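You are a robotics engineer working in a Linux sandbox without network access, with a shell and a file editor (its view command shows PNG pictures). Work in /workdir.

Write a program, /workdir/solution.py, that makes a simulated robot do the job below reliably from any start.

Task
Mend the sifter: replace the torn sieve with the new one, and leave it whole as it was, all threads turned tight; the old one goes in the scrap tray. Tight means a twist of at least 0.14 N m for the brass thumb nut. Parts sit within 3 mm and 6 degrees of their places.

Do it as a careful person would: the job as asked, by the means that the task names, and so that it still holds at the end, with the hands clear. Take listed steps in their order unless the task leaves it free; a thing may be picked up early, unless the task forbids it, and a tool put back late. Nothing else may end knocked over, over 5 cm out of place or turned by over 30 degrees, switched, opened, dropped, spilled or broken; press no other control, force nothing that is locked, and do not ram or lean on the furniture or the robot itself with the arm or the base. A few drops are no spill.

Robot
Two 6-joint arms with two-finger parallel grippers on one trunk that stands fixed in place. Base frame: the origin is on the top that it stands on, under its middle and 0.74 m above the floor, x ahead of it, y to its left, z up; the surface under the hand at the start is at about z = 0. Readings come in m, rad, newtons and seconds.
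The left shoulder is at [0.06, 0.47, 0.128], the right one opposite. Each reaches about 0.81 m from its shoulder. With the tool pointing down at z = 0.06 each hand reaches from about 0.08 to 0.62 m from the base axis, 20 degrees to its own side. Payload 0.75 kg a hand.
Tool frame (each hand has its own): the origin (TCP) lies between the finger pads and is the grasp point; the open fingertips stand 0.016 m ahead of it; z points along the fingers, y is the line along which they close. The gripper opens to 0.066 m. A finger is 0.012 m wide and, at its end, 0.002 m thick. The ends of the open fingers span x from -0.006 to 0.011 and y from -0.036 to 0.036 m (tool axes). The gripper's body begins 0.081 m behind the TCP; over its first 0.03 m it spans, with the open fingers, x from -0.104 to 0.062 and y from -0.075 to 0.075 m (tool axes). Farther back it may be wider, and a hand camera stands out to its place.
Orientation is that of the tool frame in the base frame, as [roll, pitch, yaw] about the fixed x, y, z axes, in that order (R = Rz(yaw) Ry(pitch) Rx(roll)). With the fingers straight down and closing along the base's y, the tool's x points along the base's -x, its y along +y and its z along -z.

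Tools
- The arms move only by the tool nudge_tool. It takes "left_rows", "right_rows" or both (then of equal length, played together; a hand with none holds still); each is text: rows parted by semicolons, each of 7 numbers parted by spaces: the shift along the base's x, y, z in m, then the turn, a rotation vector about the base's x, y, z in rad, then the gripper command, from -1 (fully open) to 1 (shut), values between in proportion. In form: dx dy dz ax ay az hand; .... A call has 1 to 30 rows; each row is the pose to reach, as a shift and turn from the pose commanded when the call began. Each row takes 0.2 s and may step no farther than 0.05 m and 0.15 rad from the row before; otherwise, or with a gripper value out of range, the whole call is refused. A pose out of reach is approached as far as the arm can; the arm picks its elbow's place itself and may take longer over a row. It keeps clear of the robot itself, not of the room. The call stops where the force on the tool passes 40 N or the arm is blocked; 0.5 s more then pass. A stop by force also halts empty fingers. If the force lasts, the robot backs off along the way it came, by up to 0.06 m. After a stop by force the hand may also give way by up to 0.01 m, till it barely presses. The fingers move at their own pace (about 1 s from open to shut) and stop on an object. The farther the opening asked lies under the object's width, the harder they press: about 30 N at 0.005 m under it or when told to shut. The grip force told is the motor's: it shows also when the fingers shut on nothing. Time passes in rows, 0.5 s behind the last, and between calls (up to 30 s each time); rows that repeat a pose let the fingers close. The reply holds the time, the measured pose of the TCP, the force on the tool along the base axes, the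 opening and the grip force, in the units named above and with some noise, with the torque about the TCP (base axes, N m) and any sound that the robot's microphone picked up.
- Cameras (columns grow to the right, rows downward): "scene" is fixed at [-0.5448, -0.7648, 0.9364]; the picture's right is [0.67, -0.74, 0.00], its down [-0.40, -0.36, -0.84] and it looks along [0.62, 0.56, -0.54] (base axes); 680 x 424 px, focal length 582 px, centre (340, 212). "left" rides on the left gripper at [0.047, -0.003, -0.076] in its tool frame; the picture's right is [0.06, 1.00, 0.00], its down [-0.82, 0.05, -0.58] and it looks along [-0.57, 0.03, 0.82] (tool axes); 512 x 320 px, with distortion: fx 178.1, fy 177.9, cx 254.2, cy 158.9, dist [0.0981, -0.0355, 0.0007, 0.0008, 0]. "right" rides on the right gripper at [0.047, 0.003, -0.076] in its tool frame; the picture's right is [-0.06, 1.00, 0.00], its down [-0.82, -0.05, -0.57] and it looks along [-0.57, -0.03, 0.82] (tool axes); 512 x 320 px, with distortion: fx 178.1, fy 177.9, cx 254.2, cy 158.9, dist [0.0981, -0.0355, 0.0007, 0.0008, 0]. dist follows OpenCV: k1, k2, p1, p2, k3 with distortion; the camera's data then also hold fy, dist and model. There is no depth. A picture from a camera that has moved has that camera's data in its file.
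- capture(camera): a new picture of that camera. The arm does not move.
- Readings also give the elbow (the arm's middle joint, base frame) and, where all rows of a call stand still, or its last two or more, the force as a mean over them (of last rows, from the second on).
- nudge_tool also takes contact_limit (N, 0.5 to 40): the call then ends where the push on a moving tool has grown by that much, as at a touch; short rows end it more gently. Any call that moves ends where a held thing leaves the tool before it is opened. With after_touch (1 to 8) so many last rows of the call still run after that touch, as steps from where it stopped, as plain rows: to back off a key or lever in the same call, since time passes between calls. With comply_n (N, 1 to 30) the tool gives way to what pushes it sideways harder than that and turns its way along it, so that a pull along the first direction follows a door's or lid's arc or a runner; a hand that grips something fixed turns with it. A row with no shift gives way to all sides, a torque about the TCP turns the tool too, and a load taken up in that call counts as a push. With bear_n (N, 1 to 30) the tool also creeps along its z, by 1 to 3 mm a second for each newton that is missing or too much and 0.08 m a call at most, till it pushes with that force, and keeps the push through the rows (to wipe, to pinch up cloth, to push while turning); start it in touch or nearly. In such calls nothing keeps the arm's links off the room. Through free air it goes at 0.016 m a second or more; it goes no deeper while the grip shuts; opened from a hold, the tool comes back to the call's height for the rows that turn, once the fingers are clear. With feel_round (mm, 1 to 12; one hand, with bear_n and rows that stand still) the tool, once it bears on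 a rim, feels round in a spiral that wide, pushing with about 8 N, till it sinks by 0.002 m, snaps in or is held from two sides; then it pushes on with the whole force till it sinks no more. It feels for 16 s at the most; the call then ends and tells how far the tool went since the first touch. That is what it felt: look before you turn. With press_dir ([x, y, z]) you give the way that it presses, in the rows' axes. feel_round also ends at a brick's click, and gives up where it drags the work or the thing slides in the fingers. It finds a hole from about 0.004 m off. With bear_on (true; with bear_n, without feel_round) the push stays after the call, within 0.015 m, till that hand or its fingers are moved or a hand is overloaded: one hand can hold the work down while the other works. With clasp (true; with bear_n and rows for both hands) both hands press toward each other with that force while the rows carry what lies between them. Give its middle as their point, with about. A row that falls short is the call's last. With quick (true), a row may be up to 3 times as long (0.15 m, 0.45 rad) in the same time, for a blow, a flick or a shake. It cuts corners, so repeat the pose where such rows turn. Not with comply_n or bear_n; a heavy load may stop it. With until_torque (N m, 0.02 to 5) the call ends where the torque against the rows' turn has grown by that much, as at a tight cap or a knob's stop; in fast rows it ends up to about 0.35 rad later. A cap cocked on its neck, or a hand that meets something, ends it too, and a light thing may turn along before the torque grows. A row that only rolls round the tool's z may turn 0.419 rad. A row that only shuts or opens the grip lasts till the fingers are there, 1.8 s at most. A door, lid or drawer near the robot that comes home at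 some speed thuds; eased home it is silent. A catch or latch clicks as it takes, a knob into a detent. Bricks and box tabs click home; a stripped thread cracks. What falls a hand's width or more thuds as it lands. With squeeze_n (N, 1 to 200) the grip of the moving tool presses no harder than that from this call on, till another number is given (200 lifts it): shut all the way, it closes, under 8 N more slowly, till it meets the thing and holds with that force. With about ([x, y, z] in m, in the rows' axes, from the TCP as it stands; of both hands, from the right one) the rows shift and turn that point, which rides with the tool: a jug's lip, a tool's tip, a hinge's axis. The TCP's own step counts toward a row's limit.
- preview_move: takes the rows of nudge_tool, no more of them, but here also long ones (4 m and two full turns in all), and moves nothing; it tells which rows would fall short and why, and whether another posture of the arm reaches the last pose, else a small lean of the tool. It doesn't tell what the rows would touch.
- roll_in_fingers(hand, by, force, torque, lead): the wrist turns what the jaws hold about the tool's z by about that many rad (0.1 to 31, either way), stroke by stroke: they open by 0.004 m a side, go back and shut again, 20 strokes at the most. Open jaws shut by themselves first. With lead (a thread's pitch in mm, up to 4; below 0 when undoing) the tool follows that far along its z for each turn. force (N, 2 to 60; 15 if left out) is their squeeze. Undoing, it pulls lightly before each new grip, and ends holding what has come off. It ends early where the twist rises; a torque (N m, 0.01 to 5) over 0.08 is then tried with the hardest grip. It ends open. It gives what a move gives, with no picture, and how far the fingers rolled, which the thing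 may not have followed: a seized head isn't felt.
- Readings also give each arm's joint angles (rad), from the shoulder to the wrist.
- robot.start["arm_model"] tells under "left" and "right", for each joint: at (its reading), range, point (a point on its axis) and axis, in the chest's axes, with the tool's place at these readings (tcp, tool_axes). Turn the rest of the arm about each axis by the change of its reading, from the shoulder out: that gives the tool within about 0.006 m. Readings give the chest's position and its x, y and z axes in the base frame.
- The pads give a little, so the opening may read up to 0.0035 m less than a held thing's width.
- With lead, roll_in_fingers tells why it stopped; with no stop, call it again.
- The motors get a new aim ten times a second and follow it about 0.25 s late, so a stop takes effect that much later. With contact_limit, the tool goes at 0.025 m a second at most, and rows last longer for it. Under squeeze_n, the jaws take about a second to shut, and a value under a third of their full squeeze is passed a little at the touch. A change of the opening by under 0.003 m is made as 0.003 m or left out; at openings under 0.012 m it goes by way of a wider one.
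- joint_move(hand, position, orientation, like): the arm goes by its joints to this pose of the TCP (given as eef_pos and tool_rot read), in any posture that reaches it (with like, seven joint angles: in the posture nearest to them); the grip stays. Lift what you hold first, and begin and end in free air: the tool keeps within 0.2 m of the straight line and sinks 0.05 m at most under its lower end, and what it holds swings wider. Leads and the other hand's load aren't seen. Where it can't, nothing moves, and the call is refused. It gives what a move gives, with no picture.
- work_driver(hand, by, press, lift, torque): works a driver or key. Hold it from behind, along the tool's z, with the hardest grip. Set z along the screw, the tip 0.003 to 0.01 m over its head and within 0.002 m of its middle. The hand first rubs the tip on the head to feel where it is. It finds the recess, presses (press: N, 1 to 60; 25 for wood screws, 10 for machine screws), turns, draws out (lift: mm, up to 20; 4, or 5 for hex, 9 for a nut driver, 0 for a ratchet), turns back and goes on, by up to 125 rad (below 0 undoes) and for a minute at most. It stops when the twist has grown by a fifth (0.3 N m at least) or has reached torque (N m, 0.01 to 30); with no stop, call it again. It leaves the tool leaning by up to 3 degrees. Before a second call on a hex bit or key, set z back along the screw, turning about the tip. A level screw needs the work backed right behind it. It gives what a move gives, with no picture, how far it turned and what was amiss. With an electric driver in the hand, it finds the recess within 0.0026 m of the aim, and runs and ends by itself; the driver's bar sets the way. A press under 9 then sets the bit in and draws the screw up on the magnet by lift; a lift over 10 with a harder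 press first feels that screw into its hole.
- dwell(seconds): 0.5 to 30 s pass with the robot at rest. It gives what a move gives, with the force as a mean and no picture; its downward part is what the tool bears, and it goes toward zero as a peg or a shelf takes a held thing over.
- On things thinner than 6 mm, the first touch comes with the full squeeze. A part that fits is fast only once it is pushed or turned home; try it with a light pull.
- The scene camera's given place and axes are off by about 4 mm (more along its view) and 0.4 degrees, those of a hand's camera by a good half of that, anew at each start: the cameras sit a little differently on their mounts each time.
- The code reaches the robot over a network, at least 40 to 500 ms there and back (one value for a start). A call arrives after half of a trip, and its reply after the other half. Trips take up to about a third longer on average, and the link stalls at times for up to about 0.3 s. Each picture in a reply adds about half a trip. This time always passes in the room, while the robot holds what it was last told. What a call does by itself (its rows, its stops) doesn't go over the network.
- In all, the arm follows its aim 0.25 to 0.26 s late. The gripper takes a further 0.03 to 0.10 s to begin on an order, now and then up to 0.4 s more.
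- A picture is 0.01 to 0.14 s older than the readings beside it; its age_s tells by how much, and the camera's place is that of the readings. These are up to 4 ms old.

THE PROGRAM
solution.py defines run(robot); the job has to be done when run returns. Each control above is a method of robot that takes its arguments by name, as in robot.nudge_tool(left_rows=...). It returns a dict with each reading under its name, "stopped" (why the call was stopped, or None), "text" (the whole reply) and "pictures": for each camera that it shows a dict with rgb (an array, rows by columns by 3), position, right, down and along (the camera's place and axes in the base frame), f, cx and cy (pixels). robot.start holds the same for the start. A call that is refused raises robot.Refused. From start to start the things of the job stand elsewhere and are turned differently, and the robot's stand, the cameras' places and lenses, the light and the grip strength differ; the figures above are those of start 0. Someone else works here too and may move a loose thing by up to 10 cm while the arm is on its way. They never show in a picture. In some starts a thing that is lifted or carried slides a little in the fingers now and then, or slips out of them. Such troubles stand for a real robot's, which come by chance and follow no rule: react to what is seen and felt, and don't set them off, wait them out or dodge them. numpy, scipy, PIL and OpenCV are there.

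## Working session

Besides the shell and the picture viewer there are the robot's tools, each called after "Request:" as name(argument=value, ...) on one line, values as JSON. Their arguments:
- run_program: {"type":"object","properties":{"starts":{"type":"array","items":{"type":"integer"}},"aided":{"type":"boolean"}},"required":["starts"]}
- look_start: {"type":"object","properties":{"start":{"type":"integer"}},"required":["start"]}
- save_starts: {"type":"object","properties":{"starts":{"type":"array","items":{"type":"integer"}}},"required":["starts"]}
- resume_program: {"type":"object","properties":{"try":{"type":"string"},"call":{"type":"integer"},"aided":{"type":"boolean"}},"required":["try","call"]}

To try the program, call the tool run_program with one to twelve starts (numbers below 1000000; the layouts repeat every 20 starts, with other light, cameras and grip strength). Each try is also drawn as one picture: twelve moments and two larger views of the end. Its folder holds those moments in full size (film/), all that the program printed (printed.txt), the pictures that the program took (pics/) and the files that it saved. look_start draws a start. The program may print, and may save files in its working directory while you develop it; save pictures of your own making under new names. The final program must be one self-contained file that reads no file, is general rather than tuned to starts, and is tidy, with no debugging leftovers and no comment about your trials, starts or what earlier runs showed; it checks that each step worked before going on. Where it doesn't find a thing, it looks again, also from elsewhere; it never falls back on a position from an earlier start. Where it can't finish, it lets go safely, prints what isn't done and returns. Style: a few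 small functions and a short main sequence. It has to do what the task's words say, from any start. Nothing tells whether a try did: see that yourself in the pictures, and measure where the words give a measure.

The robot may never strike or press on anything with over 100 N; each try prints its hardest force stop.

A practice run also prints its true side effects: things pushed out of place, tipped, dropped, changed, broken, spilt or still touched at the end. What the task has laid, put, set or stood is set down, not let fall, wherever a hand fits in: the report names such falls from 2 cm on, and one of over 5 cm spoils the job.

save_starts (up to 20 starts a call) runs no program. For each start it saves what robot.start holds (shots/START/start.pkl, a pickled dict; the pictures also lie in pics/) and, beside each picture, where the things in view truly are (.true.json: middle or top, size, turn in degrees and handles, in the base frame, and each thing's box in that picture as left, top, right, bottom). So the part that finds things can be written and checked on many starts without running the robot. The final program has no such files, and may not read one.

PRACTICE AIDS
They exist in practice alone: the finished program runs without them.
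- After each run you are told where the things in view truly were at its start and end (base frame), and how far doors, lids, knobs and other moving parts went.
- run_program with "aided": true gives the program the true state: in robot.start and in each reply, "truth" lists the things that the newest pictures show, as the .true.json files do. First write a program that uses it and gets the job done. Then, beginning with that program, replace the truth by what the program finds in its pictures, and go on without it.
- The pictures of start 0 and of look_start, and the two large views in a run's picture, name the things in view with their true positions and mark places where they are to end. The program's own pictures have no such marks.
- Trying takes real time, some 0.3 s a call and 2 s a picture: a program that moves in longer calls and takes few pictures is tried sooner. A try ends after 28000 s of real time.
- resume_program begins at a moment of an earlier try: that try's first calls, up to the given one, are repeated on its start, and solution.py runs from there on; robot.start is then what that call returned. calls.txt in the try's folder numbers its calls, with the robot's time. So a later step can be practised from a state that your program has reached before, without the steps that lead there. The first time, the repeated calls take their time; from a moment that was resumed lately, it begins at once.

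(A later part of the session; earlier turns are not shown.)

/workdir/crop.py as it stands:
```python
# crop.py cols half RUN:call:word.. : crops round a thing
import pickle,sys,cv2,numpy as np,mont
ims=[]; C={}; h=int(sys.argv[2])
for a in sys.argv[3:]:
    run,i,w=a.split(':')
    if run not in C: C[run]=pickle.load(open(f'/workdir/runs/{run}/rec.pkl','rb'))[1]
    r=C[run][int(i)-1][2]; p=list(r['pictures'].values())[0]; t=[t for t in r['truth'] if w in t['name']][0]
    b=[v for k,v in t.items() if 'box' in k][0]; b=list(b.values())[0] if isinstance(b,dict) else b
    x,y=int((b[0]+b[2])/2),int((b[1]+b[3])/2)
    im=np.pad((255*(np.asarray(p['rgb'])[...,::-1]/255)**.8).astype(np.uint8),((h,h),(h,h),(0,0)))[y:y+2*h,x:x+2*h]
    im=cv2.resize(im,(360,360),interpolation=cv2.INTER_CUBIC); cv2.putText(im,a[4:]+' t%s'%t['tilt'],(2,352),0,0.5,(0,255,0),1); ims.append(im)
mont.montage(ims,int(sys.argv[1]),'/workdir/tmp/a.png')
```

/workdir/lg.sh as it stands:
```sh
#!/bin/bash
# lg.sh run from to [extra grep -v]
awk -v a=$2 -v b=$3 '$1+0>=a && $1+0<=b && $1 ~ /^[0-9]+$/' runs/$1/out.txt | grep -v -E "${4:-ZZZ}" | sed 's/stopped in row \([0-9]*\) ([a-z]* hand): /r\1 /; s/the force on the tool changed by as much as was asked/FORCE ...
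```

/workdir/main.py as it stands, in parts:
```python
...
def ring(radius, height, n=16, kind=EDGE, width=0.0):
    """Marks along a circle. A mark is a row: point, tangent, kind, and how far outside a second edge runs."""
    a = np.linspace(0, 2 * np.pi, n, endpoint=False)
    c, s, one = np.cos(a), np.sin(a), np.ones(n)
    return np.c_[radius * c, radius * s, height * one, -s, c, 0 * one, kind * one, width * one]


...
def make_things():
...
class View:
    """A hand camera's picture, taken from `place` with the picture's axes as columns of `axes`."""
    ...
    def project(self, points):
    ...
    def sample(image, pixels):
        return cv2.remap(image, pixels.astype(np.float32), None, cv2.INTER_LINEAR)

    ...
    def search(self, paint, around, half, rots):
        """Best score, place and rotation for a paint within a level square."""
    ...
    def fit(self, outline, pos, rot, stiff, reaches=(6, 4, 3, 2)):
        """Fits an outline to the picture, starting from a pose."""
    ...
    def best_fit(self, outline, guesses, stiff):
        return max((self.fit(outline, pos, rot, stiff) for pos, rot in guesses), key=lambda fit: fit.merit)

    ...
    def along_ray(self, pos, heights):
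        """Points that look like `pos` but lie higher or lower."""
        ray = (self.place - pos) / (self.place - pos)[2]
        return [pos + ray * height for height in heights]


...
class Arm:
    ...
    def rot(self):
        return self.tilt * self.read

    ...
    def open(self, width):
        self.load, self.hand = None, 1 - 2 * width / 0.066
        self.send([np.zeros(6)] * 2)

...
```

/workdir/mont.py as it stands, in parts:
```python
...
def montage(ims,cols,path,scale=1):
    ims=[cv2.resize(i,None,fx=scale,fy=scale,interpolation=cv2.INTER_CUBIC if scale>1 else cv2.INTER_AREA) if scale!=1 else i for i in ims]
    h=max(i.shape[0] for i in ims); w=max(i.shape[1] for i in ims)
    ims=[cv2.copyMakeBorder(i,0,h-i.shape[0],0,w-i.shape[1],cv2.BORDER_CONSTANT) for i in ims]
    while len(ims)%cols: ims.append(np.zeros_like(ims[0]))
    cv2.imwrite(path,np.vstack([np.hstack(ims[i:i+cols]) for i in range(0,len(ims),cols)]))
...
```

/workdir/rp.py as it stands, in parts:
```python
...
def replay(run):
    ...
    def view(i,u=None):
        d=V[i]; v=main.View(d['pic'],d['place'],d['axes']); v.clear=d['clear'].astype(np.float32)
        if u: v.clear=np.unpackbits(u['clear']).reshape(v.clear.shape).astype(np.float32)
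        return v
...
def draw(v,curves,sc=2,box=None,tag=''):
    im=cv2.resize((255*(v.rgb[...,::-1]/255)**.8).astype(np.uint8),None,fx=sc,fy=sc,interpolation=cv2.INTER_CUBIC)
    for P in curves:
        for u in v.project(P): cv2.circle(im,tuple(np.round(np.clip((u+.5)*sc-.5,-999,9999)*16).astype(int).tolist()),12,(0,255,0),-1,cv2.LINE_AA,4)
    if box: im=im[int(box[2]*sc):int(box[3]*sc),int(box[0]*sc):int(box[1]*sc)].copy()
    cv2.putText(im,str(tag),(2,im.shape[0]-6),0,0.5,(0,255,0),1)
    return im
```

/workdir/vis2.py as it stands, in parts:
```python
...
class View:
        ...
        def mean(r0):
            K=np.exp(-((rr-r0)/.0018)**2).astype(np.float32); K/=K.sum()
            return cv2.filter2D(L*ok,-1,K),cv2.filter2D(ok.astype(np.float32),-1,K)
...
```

View /workdir/tmp/a.png

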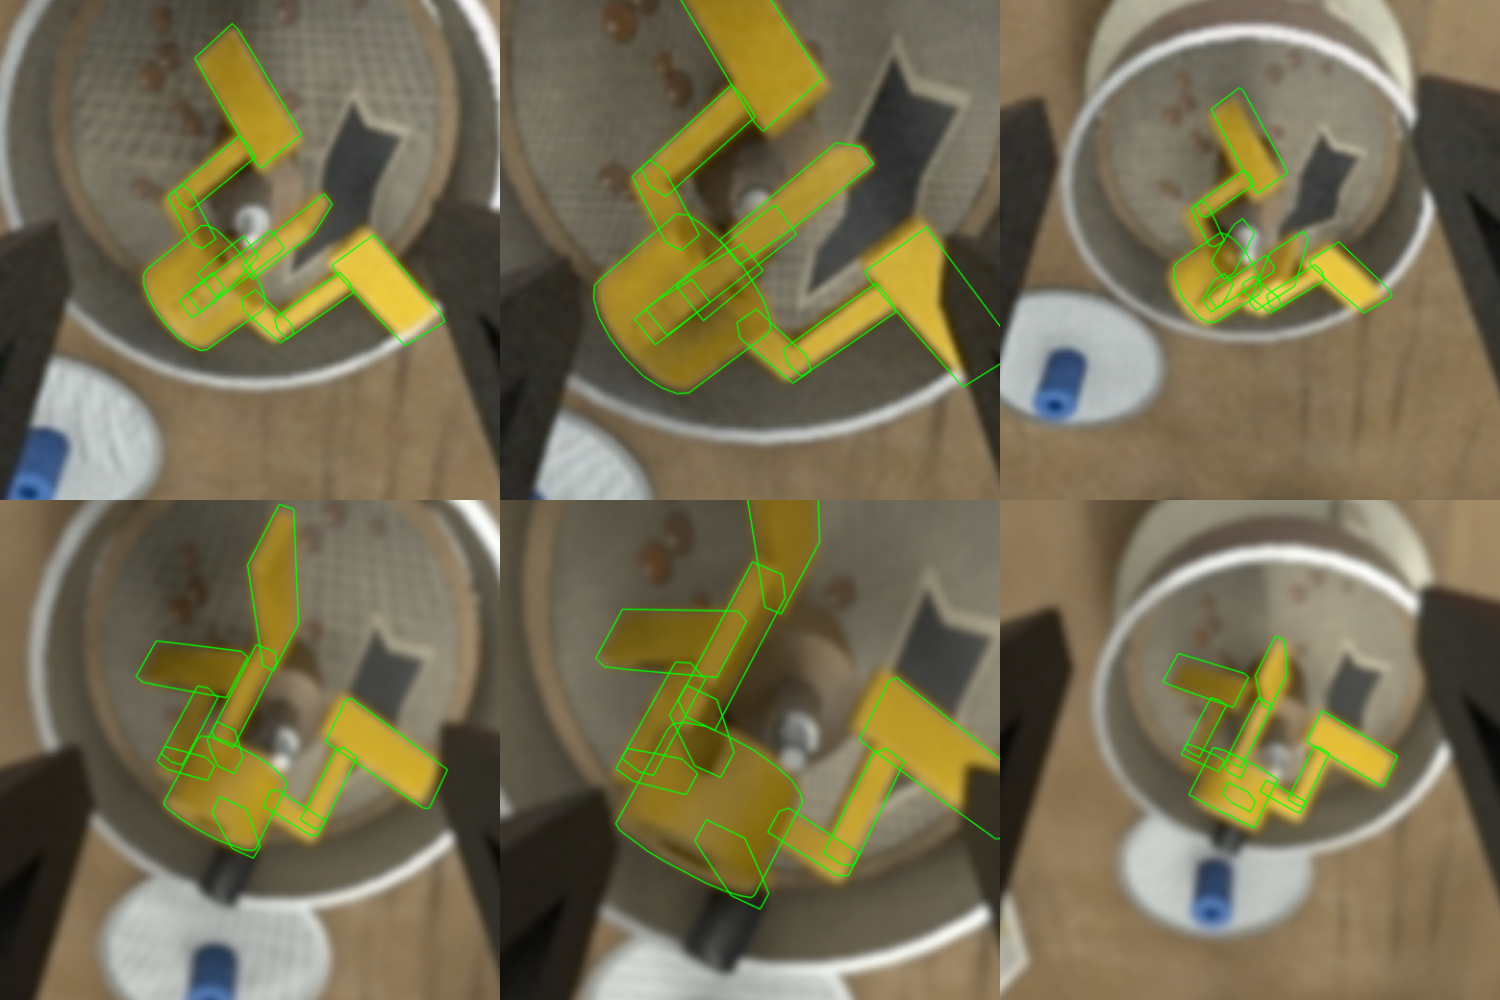

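```bash
cd /workdir && ./lg.sh 023_start2 380 392 | grep "measure thumb"; python3 crop.py 4 45 023_start0:330:nut 023_start0:338:nut 023_start0:360:nut 023_start0:328:nut 023_start2:386:nut 023_start2:392:nut 023_start6:238:nut 023_start3:168:nut && echo done
```

```text
385 646 measure thumb nut q 0.83 [59.23 240.23 14.13] [-0.02 0. -0. ]
387 649 measure thumb nut q 0.83 [60.21 240.3 12.64] [-0.11 0. -0. ]Traceback (most recent call last):
  File "/workdir/crop.py", line 8, in <module>
    b=[v for k,v in t.items() if 'box' in k][0]; b=list(b.values())[0] if isinstance(b,dict) else b
      ~~~~~~~~~~~~~~~~~~~~~~~~~~~~~~~~~~~~~~^^^
IndexError: list index out of range
```

```bash
cd /workdir && python3 - <<'E'
s=open('crop.py').read()
s=s.replace("    b=[v for k,v in t.items() if 'box' in k][0]; b=list(b.values())[0] if isinstance(b,dict) else b\n    x,y=int((b[0]+b[2])/2),int((b[1]+b[3])/2)\n",
"    import main; x,y=np.clip(main.View(p,np.array(p['position']),np.array([p['right'],p['down'],p['along']]).T).project(np.array(t['centre'])),0,[511,319]).astype(int)\n")
open('crop.py','w').write(s)
E
python3 crop.py 4 55 023_start0:330:nut 023_start0:338:nut 023_start0:360:nut 023_start0:328:nut 023_start2:387:nut 023_start2:392:nut 023_start6:238:nut 023_start3:168:nut && echo done
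```

```text
done
```

View /workdir/tmp/a.png

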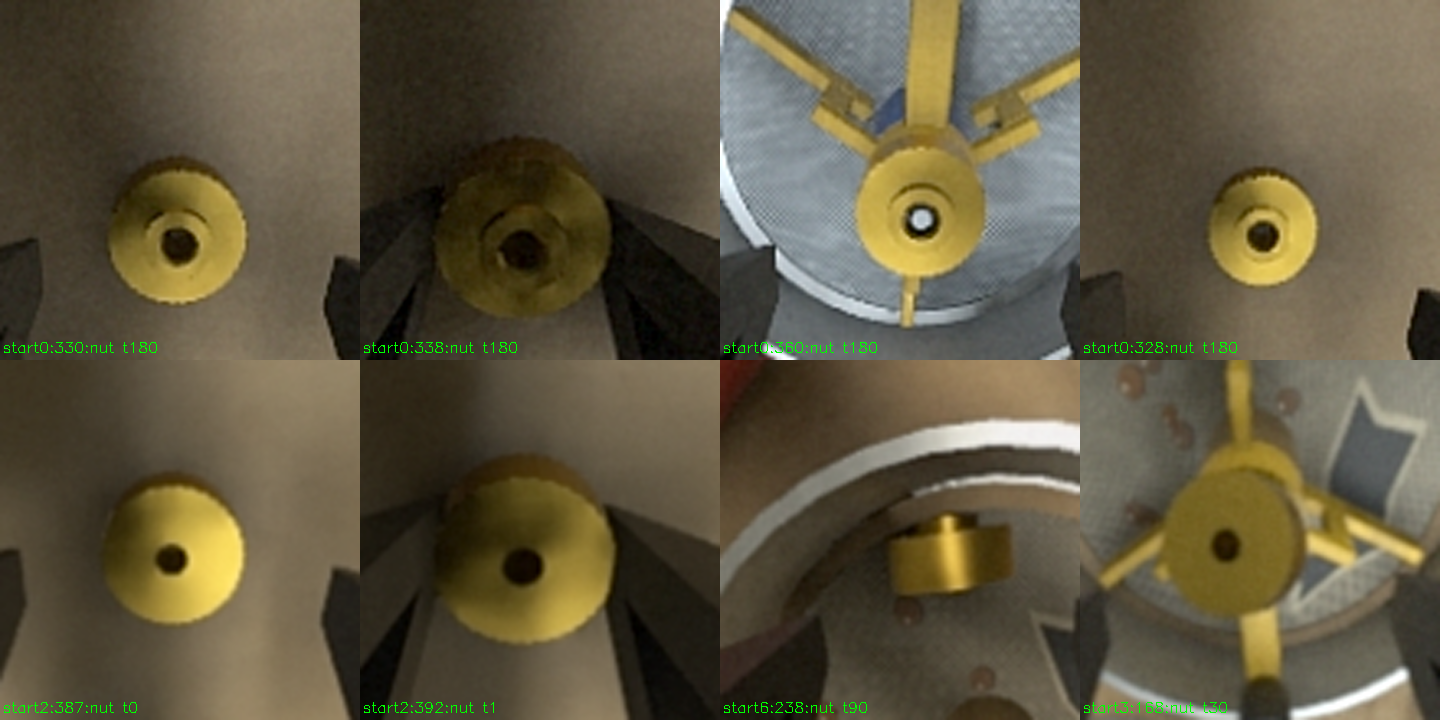

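```bash
cd /workdir
time (ls -d runs/023_* | xargs -n1 basename | xargs -P2 -I{} sh -c 'python3 -c "import rp; rp.replay(\"{}\")" 2>&1 | tail -1'); cat > t27.py <<'E'
import rp,glob,os,numpy as np,main as M,collections
M.log=lambda *a:None
R=collections.defaultdict(list)
def shade(v,pos,r,h):
    way=np.arctan2(*(v.place-pos)[1::-1])+np.linspace(-.9,.9,9)
    return v.sample(v.tone['light'],v.project(pos+np.c_[r*np.cos(way),r*np.sin(way),0*way+h])[None])[0].mean()
for d in sorted(glob.glob('runs/02[0123]_*')):
    run=os.path.basename(d); V,view=rp.replay(run)
    for i,x in V.items():
        u=[u for u in x['uses'] if u['kind']=='measure' and u['name']=='thumb nut' and u['out'][0]]
        t=[t for t in x['truth'] or [] if 'nut' in t['name']]
        if not u or not t or t[0]['centre'][2]>.02: continue
        v=view(i); p=u[0]['out'][1]
        prof=np.array([shade(v,p,r,0) for r in np.arange(.003,.0111,.0005)])
        dip=max(min(prof[:k].max(),prof[k+1:].max())-prof[k] for k in range(1,len(prof)-1))
        R[t[0]['tilt']>90,x['pos'][2]<.07].append((dip,run,i))
        if t[0]['tilt']>90 or len(R[False,True])<3: print(run,i,t[0]['tilt'],'%.3f'%x['pos'][2],np.round(prof-prof[-1],2).tolist())
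for k in sorted(R): print(k,len(R[k]),[(round(float(a),3),b,c) for a,b,c in sorted(R[k])[-4:]])
E
python3 t27.py
```

```text
020_start12 156 0 0.047 [-0.6800000071525574, -0.3499999940395355, -0.17000000178813934, -0.09000000357627869, -0.07000000029802322, -0.05000000074505806, -0.029999999329447746, -0.019999999552965164, -0.009999999776482582, 0.0, 0.009999999776482582, 0.019999999552965164, 0.009999999776482582, 0.009999999776482582, 0.009999999776482582, 0.0, 0.0]
020_start12 356 0 0.086 [-0.49000000953674316, -0.2199999988079071, -0.05000000074505806, 0.029999999329447746, 0.05000000074505806, 0.05999999865889549, 0.05000000074505806, 0.05000000074505806, 0.03999999910593033, 0.03999999910593033, 0.03999999910593033, 0.029999999329447746, 0.029999999329447746, 0.019999999552965164, 0.009999999776482582, 0.009999999776482582, 0.0]
020_start12 358 0 0.049 [-0.5600000023841858, -0.23000000417232513, -0.05999999865889549, 0.009999999776482582, 0.019999999552965164, 0.019999999552965164, 0.019999999552965164, 0.019999999552965164, 0.019999999552965164, 0.019999999552965164, 0.019999999552965164, 0.019999999552965164, 0.019999999552965164, 0.019999999552965164, 0.019999999552965164, 0.009999999776482582, 0.0]
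023_start0 128 180 0.094 [-0.5400000214576721, -0.14000000059604645, 0.1599999964237213, 0.3199999928474426, 0.3799999952316284, 0.38999998569488525, 0.3199999928474426, 0.20999999344348907, 0.07999999821186066, 0.009999999776482582, -0.019999999552965164, -0.009999999776482582, -0.0, -0.0, -0.009999999776482582, -0.0, 0.0]
023_start0 130 180 0.051 [-0.550000011920929, -0.11999999731779099, 0.10000000149011612, 0.1599999964237213, 0.17000000178813934, 0.11999999731779099, -0.05000000074505806, -0.30000001192092896, -0.3799999952316284, -0.2800000011920929, -0.1599999964237213, -0.11999999731779099, -0.10000000149011612, -0.07999999821186066, -0.05000000074505806, -0.029999999329447746, 0.0]
023_start0 328 180 0.088 [-0.5099999904632568, -0.15000000596046448, 0.11999999731779099, 0.27000001072883606, 0.3100000023841858, 0.25999999046325684, 0.14000000059604645, -0.009999999776482582, -0.11999999731779099, -0.14000000059604645, -0.09000000357627869, -0.03999999910593033, -0.019999999552965164, -0.019999999552965164, -0.009999999776482582, -0.0, 0.0]
023_start0 330 180 0.051 [-0.5299999713897705, -0.10999999940395355, 0.15000000596046448, 0.25, 0.2800000011920929, 0.27000001072883606, 0.20000000298023224, 0.0, -0.20000000298023224, -0.23999999463558197, -0.18000000715255737, -0.12999999523162842, -0.10000000149011612, -0.07000000029802322, -0.03999999910593033, -0.019999999552965164, 0.0]
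(False, np.False_) 21 [(-0.001, '020_start20', 315), (-0.0, '023_start4', 369), (-0.0, '020_start25', 337), (0.001, '020_start15', 318)]
(False, np.True_) 36 [(0.007, '020_start15', 132), (0.007, '020_start23', 333), (0.011, '020_start21', 131), (0.011, '023_start1', 141)]
(True, np.False_) 2 [(0.017, '023_start0', 128), (0.136, '023_start0', 328)]
(True, np.True_) 2 [(0.238, '023_start0', 330), (0.384, '023_start0', 130)]
real	2m21.684s
user	4m25.181s
sys	0m8.121s
```

```bash
cd /workdir && cat > t28.py <<'E'
import rp,numpy as np,main as M,time,mont
M.log=lambda *a:None
ims=[]
for run in ('023_start1','023_start7'):
    V,view=rp.replay(run); T=M.make_things(); part=T.torn
    for i,x in V.items():
        u=[u for u in x['uses'] if u['kind']=='measure' and u['name']=='torn sieve' and not u['out'][0]]
        if not u or len(ims)%4==3 and 0: continue
        v=view(i,u[0]); p=u[0]['pos']; t=[t for t in x['truth'] if 'torn' in t['name']]
        if not t: continue
        t=t[0]; t0=time.time()
        tilts=[M.Rot.from_rotvec(a) for r in (.2,.4) for a in M.ring(r,0,8)[:,:3]]
        g=[(q-.035*M.UP+r.apply(.035*M.UP),r) for r in tilts for q in v.along_ray(p,(.008,.024))]
        f=v.best_fit(part.outline,g,M.FREE); f2=v.fit(part.outline,f.pos,f.rot,M.FREE)
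        print(run,i,'%.1f %.2f'%f[:2],'%.1f %.2f'%f2[:2],(f2.pos-f2.rot.apply(.02*M.UP))*1e3,'%.0f'%np.degrees(f2.rot.magnitude()),t['centre'],t['tilt'],'%.1fs'%(time.time()-t0))
        if len(ims)<6: ims.append(rp.draw(v,[f2.pos+f2.rot.apply(part.outline[:,:3])],2,(130,380,0,200),i))
mont.montage(ims,3,'tmp/a.png')
E
python3 t28.py
```

```text
023_start1 221 1.9 0.62 1.9 0.61 [ 264.4 -243.9   33.8] 22 [0.266, -0.241, 0.039] 13 0.6s
023_start1 225 1.6 0.56 1.6 0.55 [ 263.4 -249.5   29.7] 29 [0.266, -0.241, 0.039] 13 0.6s
023_start1 265 1.6 0.42 1.6 0.39 [ 262.9 -277.4   49.3] 14 [0.271, -0.211, 0.04] 15 0.6s
023_start1 271 1.1 0.27 1.6 0.40 [ 266.3 -277.1   46.5] 14 [0.271, -0.211, 0.04] 15 0.6s
023_start1 277 0.9 0.27 0.8 0.26 [ 265.9 -277.6   44.5] 13 [0.271, -0.211, 0.04] 15 0.6s
023_start1 283 0.9 0.29 0.9 0.25 [ 265.1 -278.4   36.1] 30 [0.271, -0.211, 0.04] 15 0.8s
023_start1 289 0.8 0.20 1.8 0.48 [ 263.9 -275.4   46.5] 19 [0.271, -0.211, 0.04] 15 0.8s
023_start1 295 0.9 0.29 0.7 0.26 [ 265.9 -279.6   42.3] 24 [0.271, -0.211, 0.04] 15 1.1s
023_start1 301 1.5 0.38 1.4 0.34 [ 263.5 -279.6   47.2] 8 [0.271, -0.211, 0.04] 15 0.6s
023_start1 305 1.6 0.40 2.3 0.57 [ 265.4 -274.6   50.2] 23 [0.271, -0.211, 0.04] 15 0.9s
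023_start1 311 0.8 0.29 0.8 0.28 [ 263.3 -278.2   44.3] 27 [0.271, -0.211, 0.04] 15 0.6s
023_start1 317 0.8 0.27 0.7 0.24 [ 264.9 -275.3   30.7] 31 [0.271, -0.211, 0.04] 15 0.5s
023_start1 323 1.5 0.36 1.6 0.38 [ 263.5 -280.    47. ] 5 [0.271, -0.211, 0.04] 15 0.5s
023_start1 329 0.9 0.25 0.9 0.26 [ 265.  -278.3   45.7] 15 [0.271, -0.211, 0.04] 15 0.6s
023_start1 335 0.9 0.25 0.9 0.25 [ 265.5 -278.2   45.4] 14 [0.271, -0.211, 0.04] 15 0.6s
023_start1 341 0.9 0.26 1.4 0.41 [ 265.3 -280.6   46.9] 33 [0.271, -0.211, 0.04] 15 0.6s
023_start7 216 1.5 0.50 2.5 0.77 [ 337.9 -247.5   36. ] 26 [0.337, -0.235, 0.04] 14 0.6s
023_start7 222 1.6 0.53 1.8 0.60 [ 340.  -251.2   32.2] 29 [0.337, -0.235, 0.04] 14 0.5s
023_start7 268 1.2 0.31 1.3 0.30 [ 331.5 -297.    45.5] 10 [0.346, -0.222, 0.041] 15 0.6s
023_start7 274 0.9 0.29 1.2 0.35 [ 329.8 -300.7   46.4] 8 [0.346, -0.222, 0.041] 15 0.6s
023_start7 280 1.0 0.37 0.9 0.35 [ 332.4 -290.    20.2] 26 [0.346, -0.222, 0.041] 15 0.6s
023_start7 286 0.9 0.32 0.9 0.29 [ 331.2 -287.4   21.1] 9 [0.346, -0.222, 0.041] 15 0.5s
023_start7 292 1.7 0.44 2.1 0.51 [ 350.2 -294.1   48.8] 32 [0.346, -0.222, 0.041] 15 0.6s
023_start7 298 1.4 0.40 1.6 0.44 [ 329.  -301.6   47.1] 8 [0.346, -0.222, 0.041] 15 0.6s
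023_start7 305 0.8 0.29 1.1 0.35 [ 332.3 -296.6   26.3] 28 [0.346, -0.222, 0.041] 15 0.6s
023_start7 311 1.0 0.32 1.2 0.35 [ 329.9 -303.4   46.8] 8 [0.346, -0.222, 0.041] 15 0.6s
023_start7 317 1.0 0.38 1.0 0.40 [ 333.1 -290.    19.5] 27 [0.346, -0.222, 0.041] 15 0.6s
023_start7 323 0.9 0.30 1.1 0.32 [ 328.6 -297.    31.5] 29 [0.346, -0.222, 0.041] 15 0.6s
023_start7 329 1.5 0.42 1.5 0.41 [ 337.2 -282.6   27.8] 26 [0.346, -0.222, 0.041] 15 0.6s
023_start7 335 1.5 0.42 1.5 0.43 [ 329.9 -303.9   49.2] 8 [0.346, -0.222, 0.041] 15 0.6s
```

View /workdir/tmp/a.png

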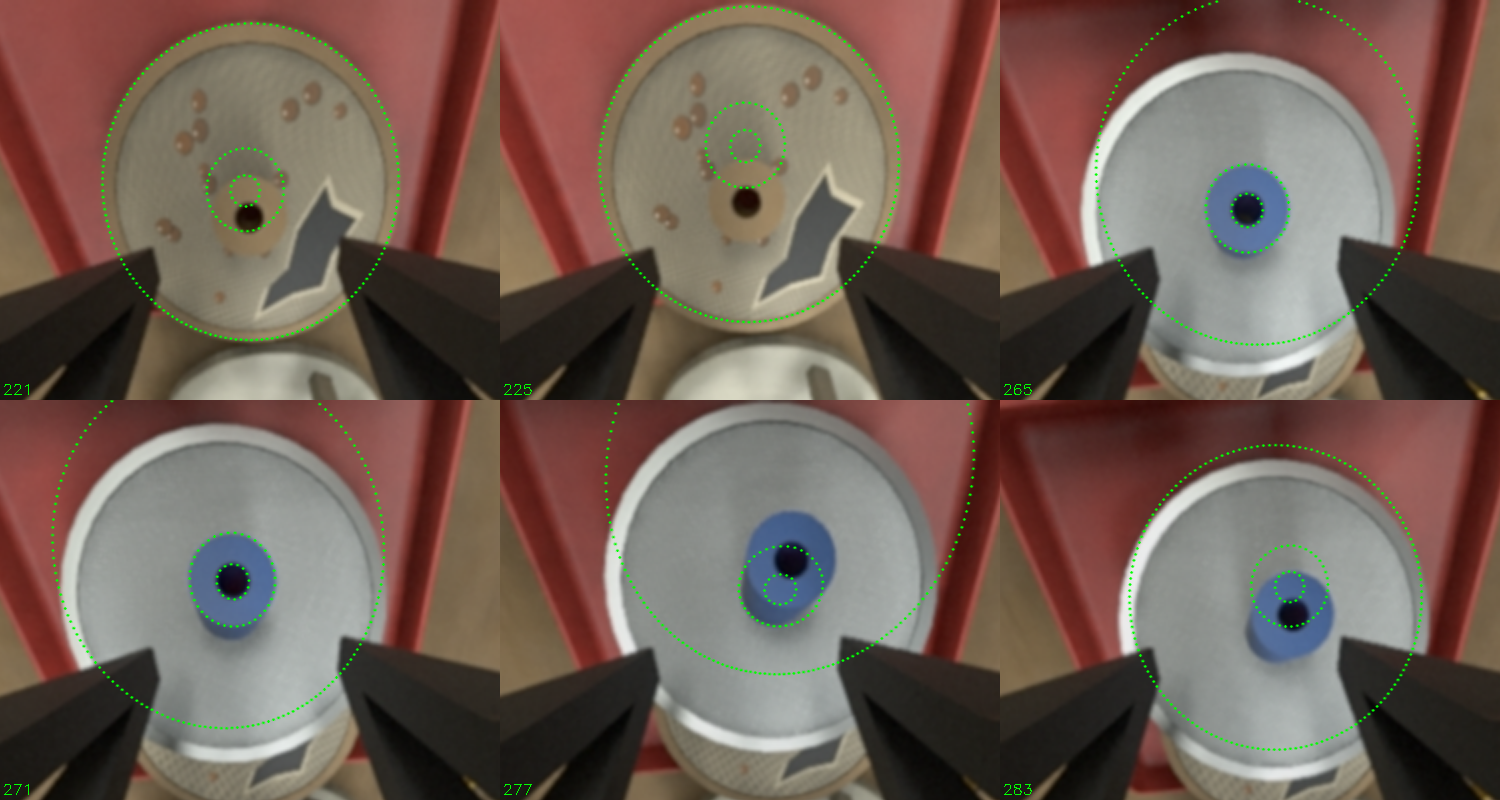

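```bash
cd /workdir && python3 - <<'E'
s=open('t28.py').read()
s=s.replace("tilts=[M.Rot.from_rotvec(a) for r in (.2,.4) for a in M.ring(r,0,8)[:,:3]]","tilts=[M.Rot.from_rotvec(a) for r in (.13,.26,.39,.52) for a in M.ring(r,0,int(36*r)+2)[:,:3]]; p=v.search(part.paint[-2:],p,.03,[M.LEVEL])[1]")
s=s.replace("g=[(q-.035*M.UP+r.apply(.035*M.UP),r) for r in tilts for q in v.along_ray(p,(.008,.024))]","g=[(q,r) for r in tilts for q in v.along_ray(p,(.008,.02,.032))]")
s=s.replace("if not t: continue","if not t or i>290: continue")
open('t28.py','w').write(s)
E
python3 t28.py
```

```text
023_start1 221 2.3 0.75 2.4 0.76 [ 263.7 -238.    35.8] 13 [0.266, -0.241, 0.039] 13 3.2s
023_start1 225 2.5 0.78 2.7 0.82 [ 263.6 -237.7   35.8] 13 [0.266, -0.241, 0.039] 13 3.1s
023_start1 265 4.9 0.96 4.9 0.96 [ 265.5 -272.8   51.5] 30 [0.271, -0.211, 0.04] 15 2.8s
023_start1 271 4.7 0.98 4.7 0.97 [ 265.8 -272.9   51.3] 30 [0.271, -0.211, 0.04] 15 2.7s
023_start1 277 4.4 0.87 4.4 0.87 [ 266.1 -273.3   51.2] 30 [0.271, -0.211, 0.04] 15 2.8s
023_start1 283 4.4 0.89 4.4 0.88 [ 265.8 -273.3   51.5] 30 [0.271, -0.211, 0.04] 15 2.7s
023_start1 289 4.5 0.89 4.5 0.89 [ 265.9 -273.3   51.3] 30 [0.271, -0.211, 0.04] 15 2.8s
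023_start7 216 3.1 0.88 3.1 0.86 [ 338.8 -240.1   38.3] 15 [0.337, -0.235, 0.04] 14 2.8s
023_start7 222 2.9 0.87 2.9 0.87 [ 339.6 -240.3   37.7] 15 [0.337, -0.235, 0.04] 14 2.8s
023_start7 268 5.3 0.97 5.3 0.97 [ 331.5 -292.3   51.7] 29 [0.346, -0.222, 0.041] 15 2.7s
023_start7 274 4.9 0.98 4.9 0.98 [ 333.  -292.3   51. ] 29 [0.346, -0.222, 0.041] 15 2.7s
023_start7 280 5.4 0.98 5.4 0.98 [ 332.  -292.6   51.3] 30 [0.346, -0.222, 0.041] 15 2.7s
023_start7 286 5.4 0.97 5.4 0.97 [ 331.3 -292.7   51.6] 30 [0.346, -0.222, 0.041] 15 3.0s
```

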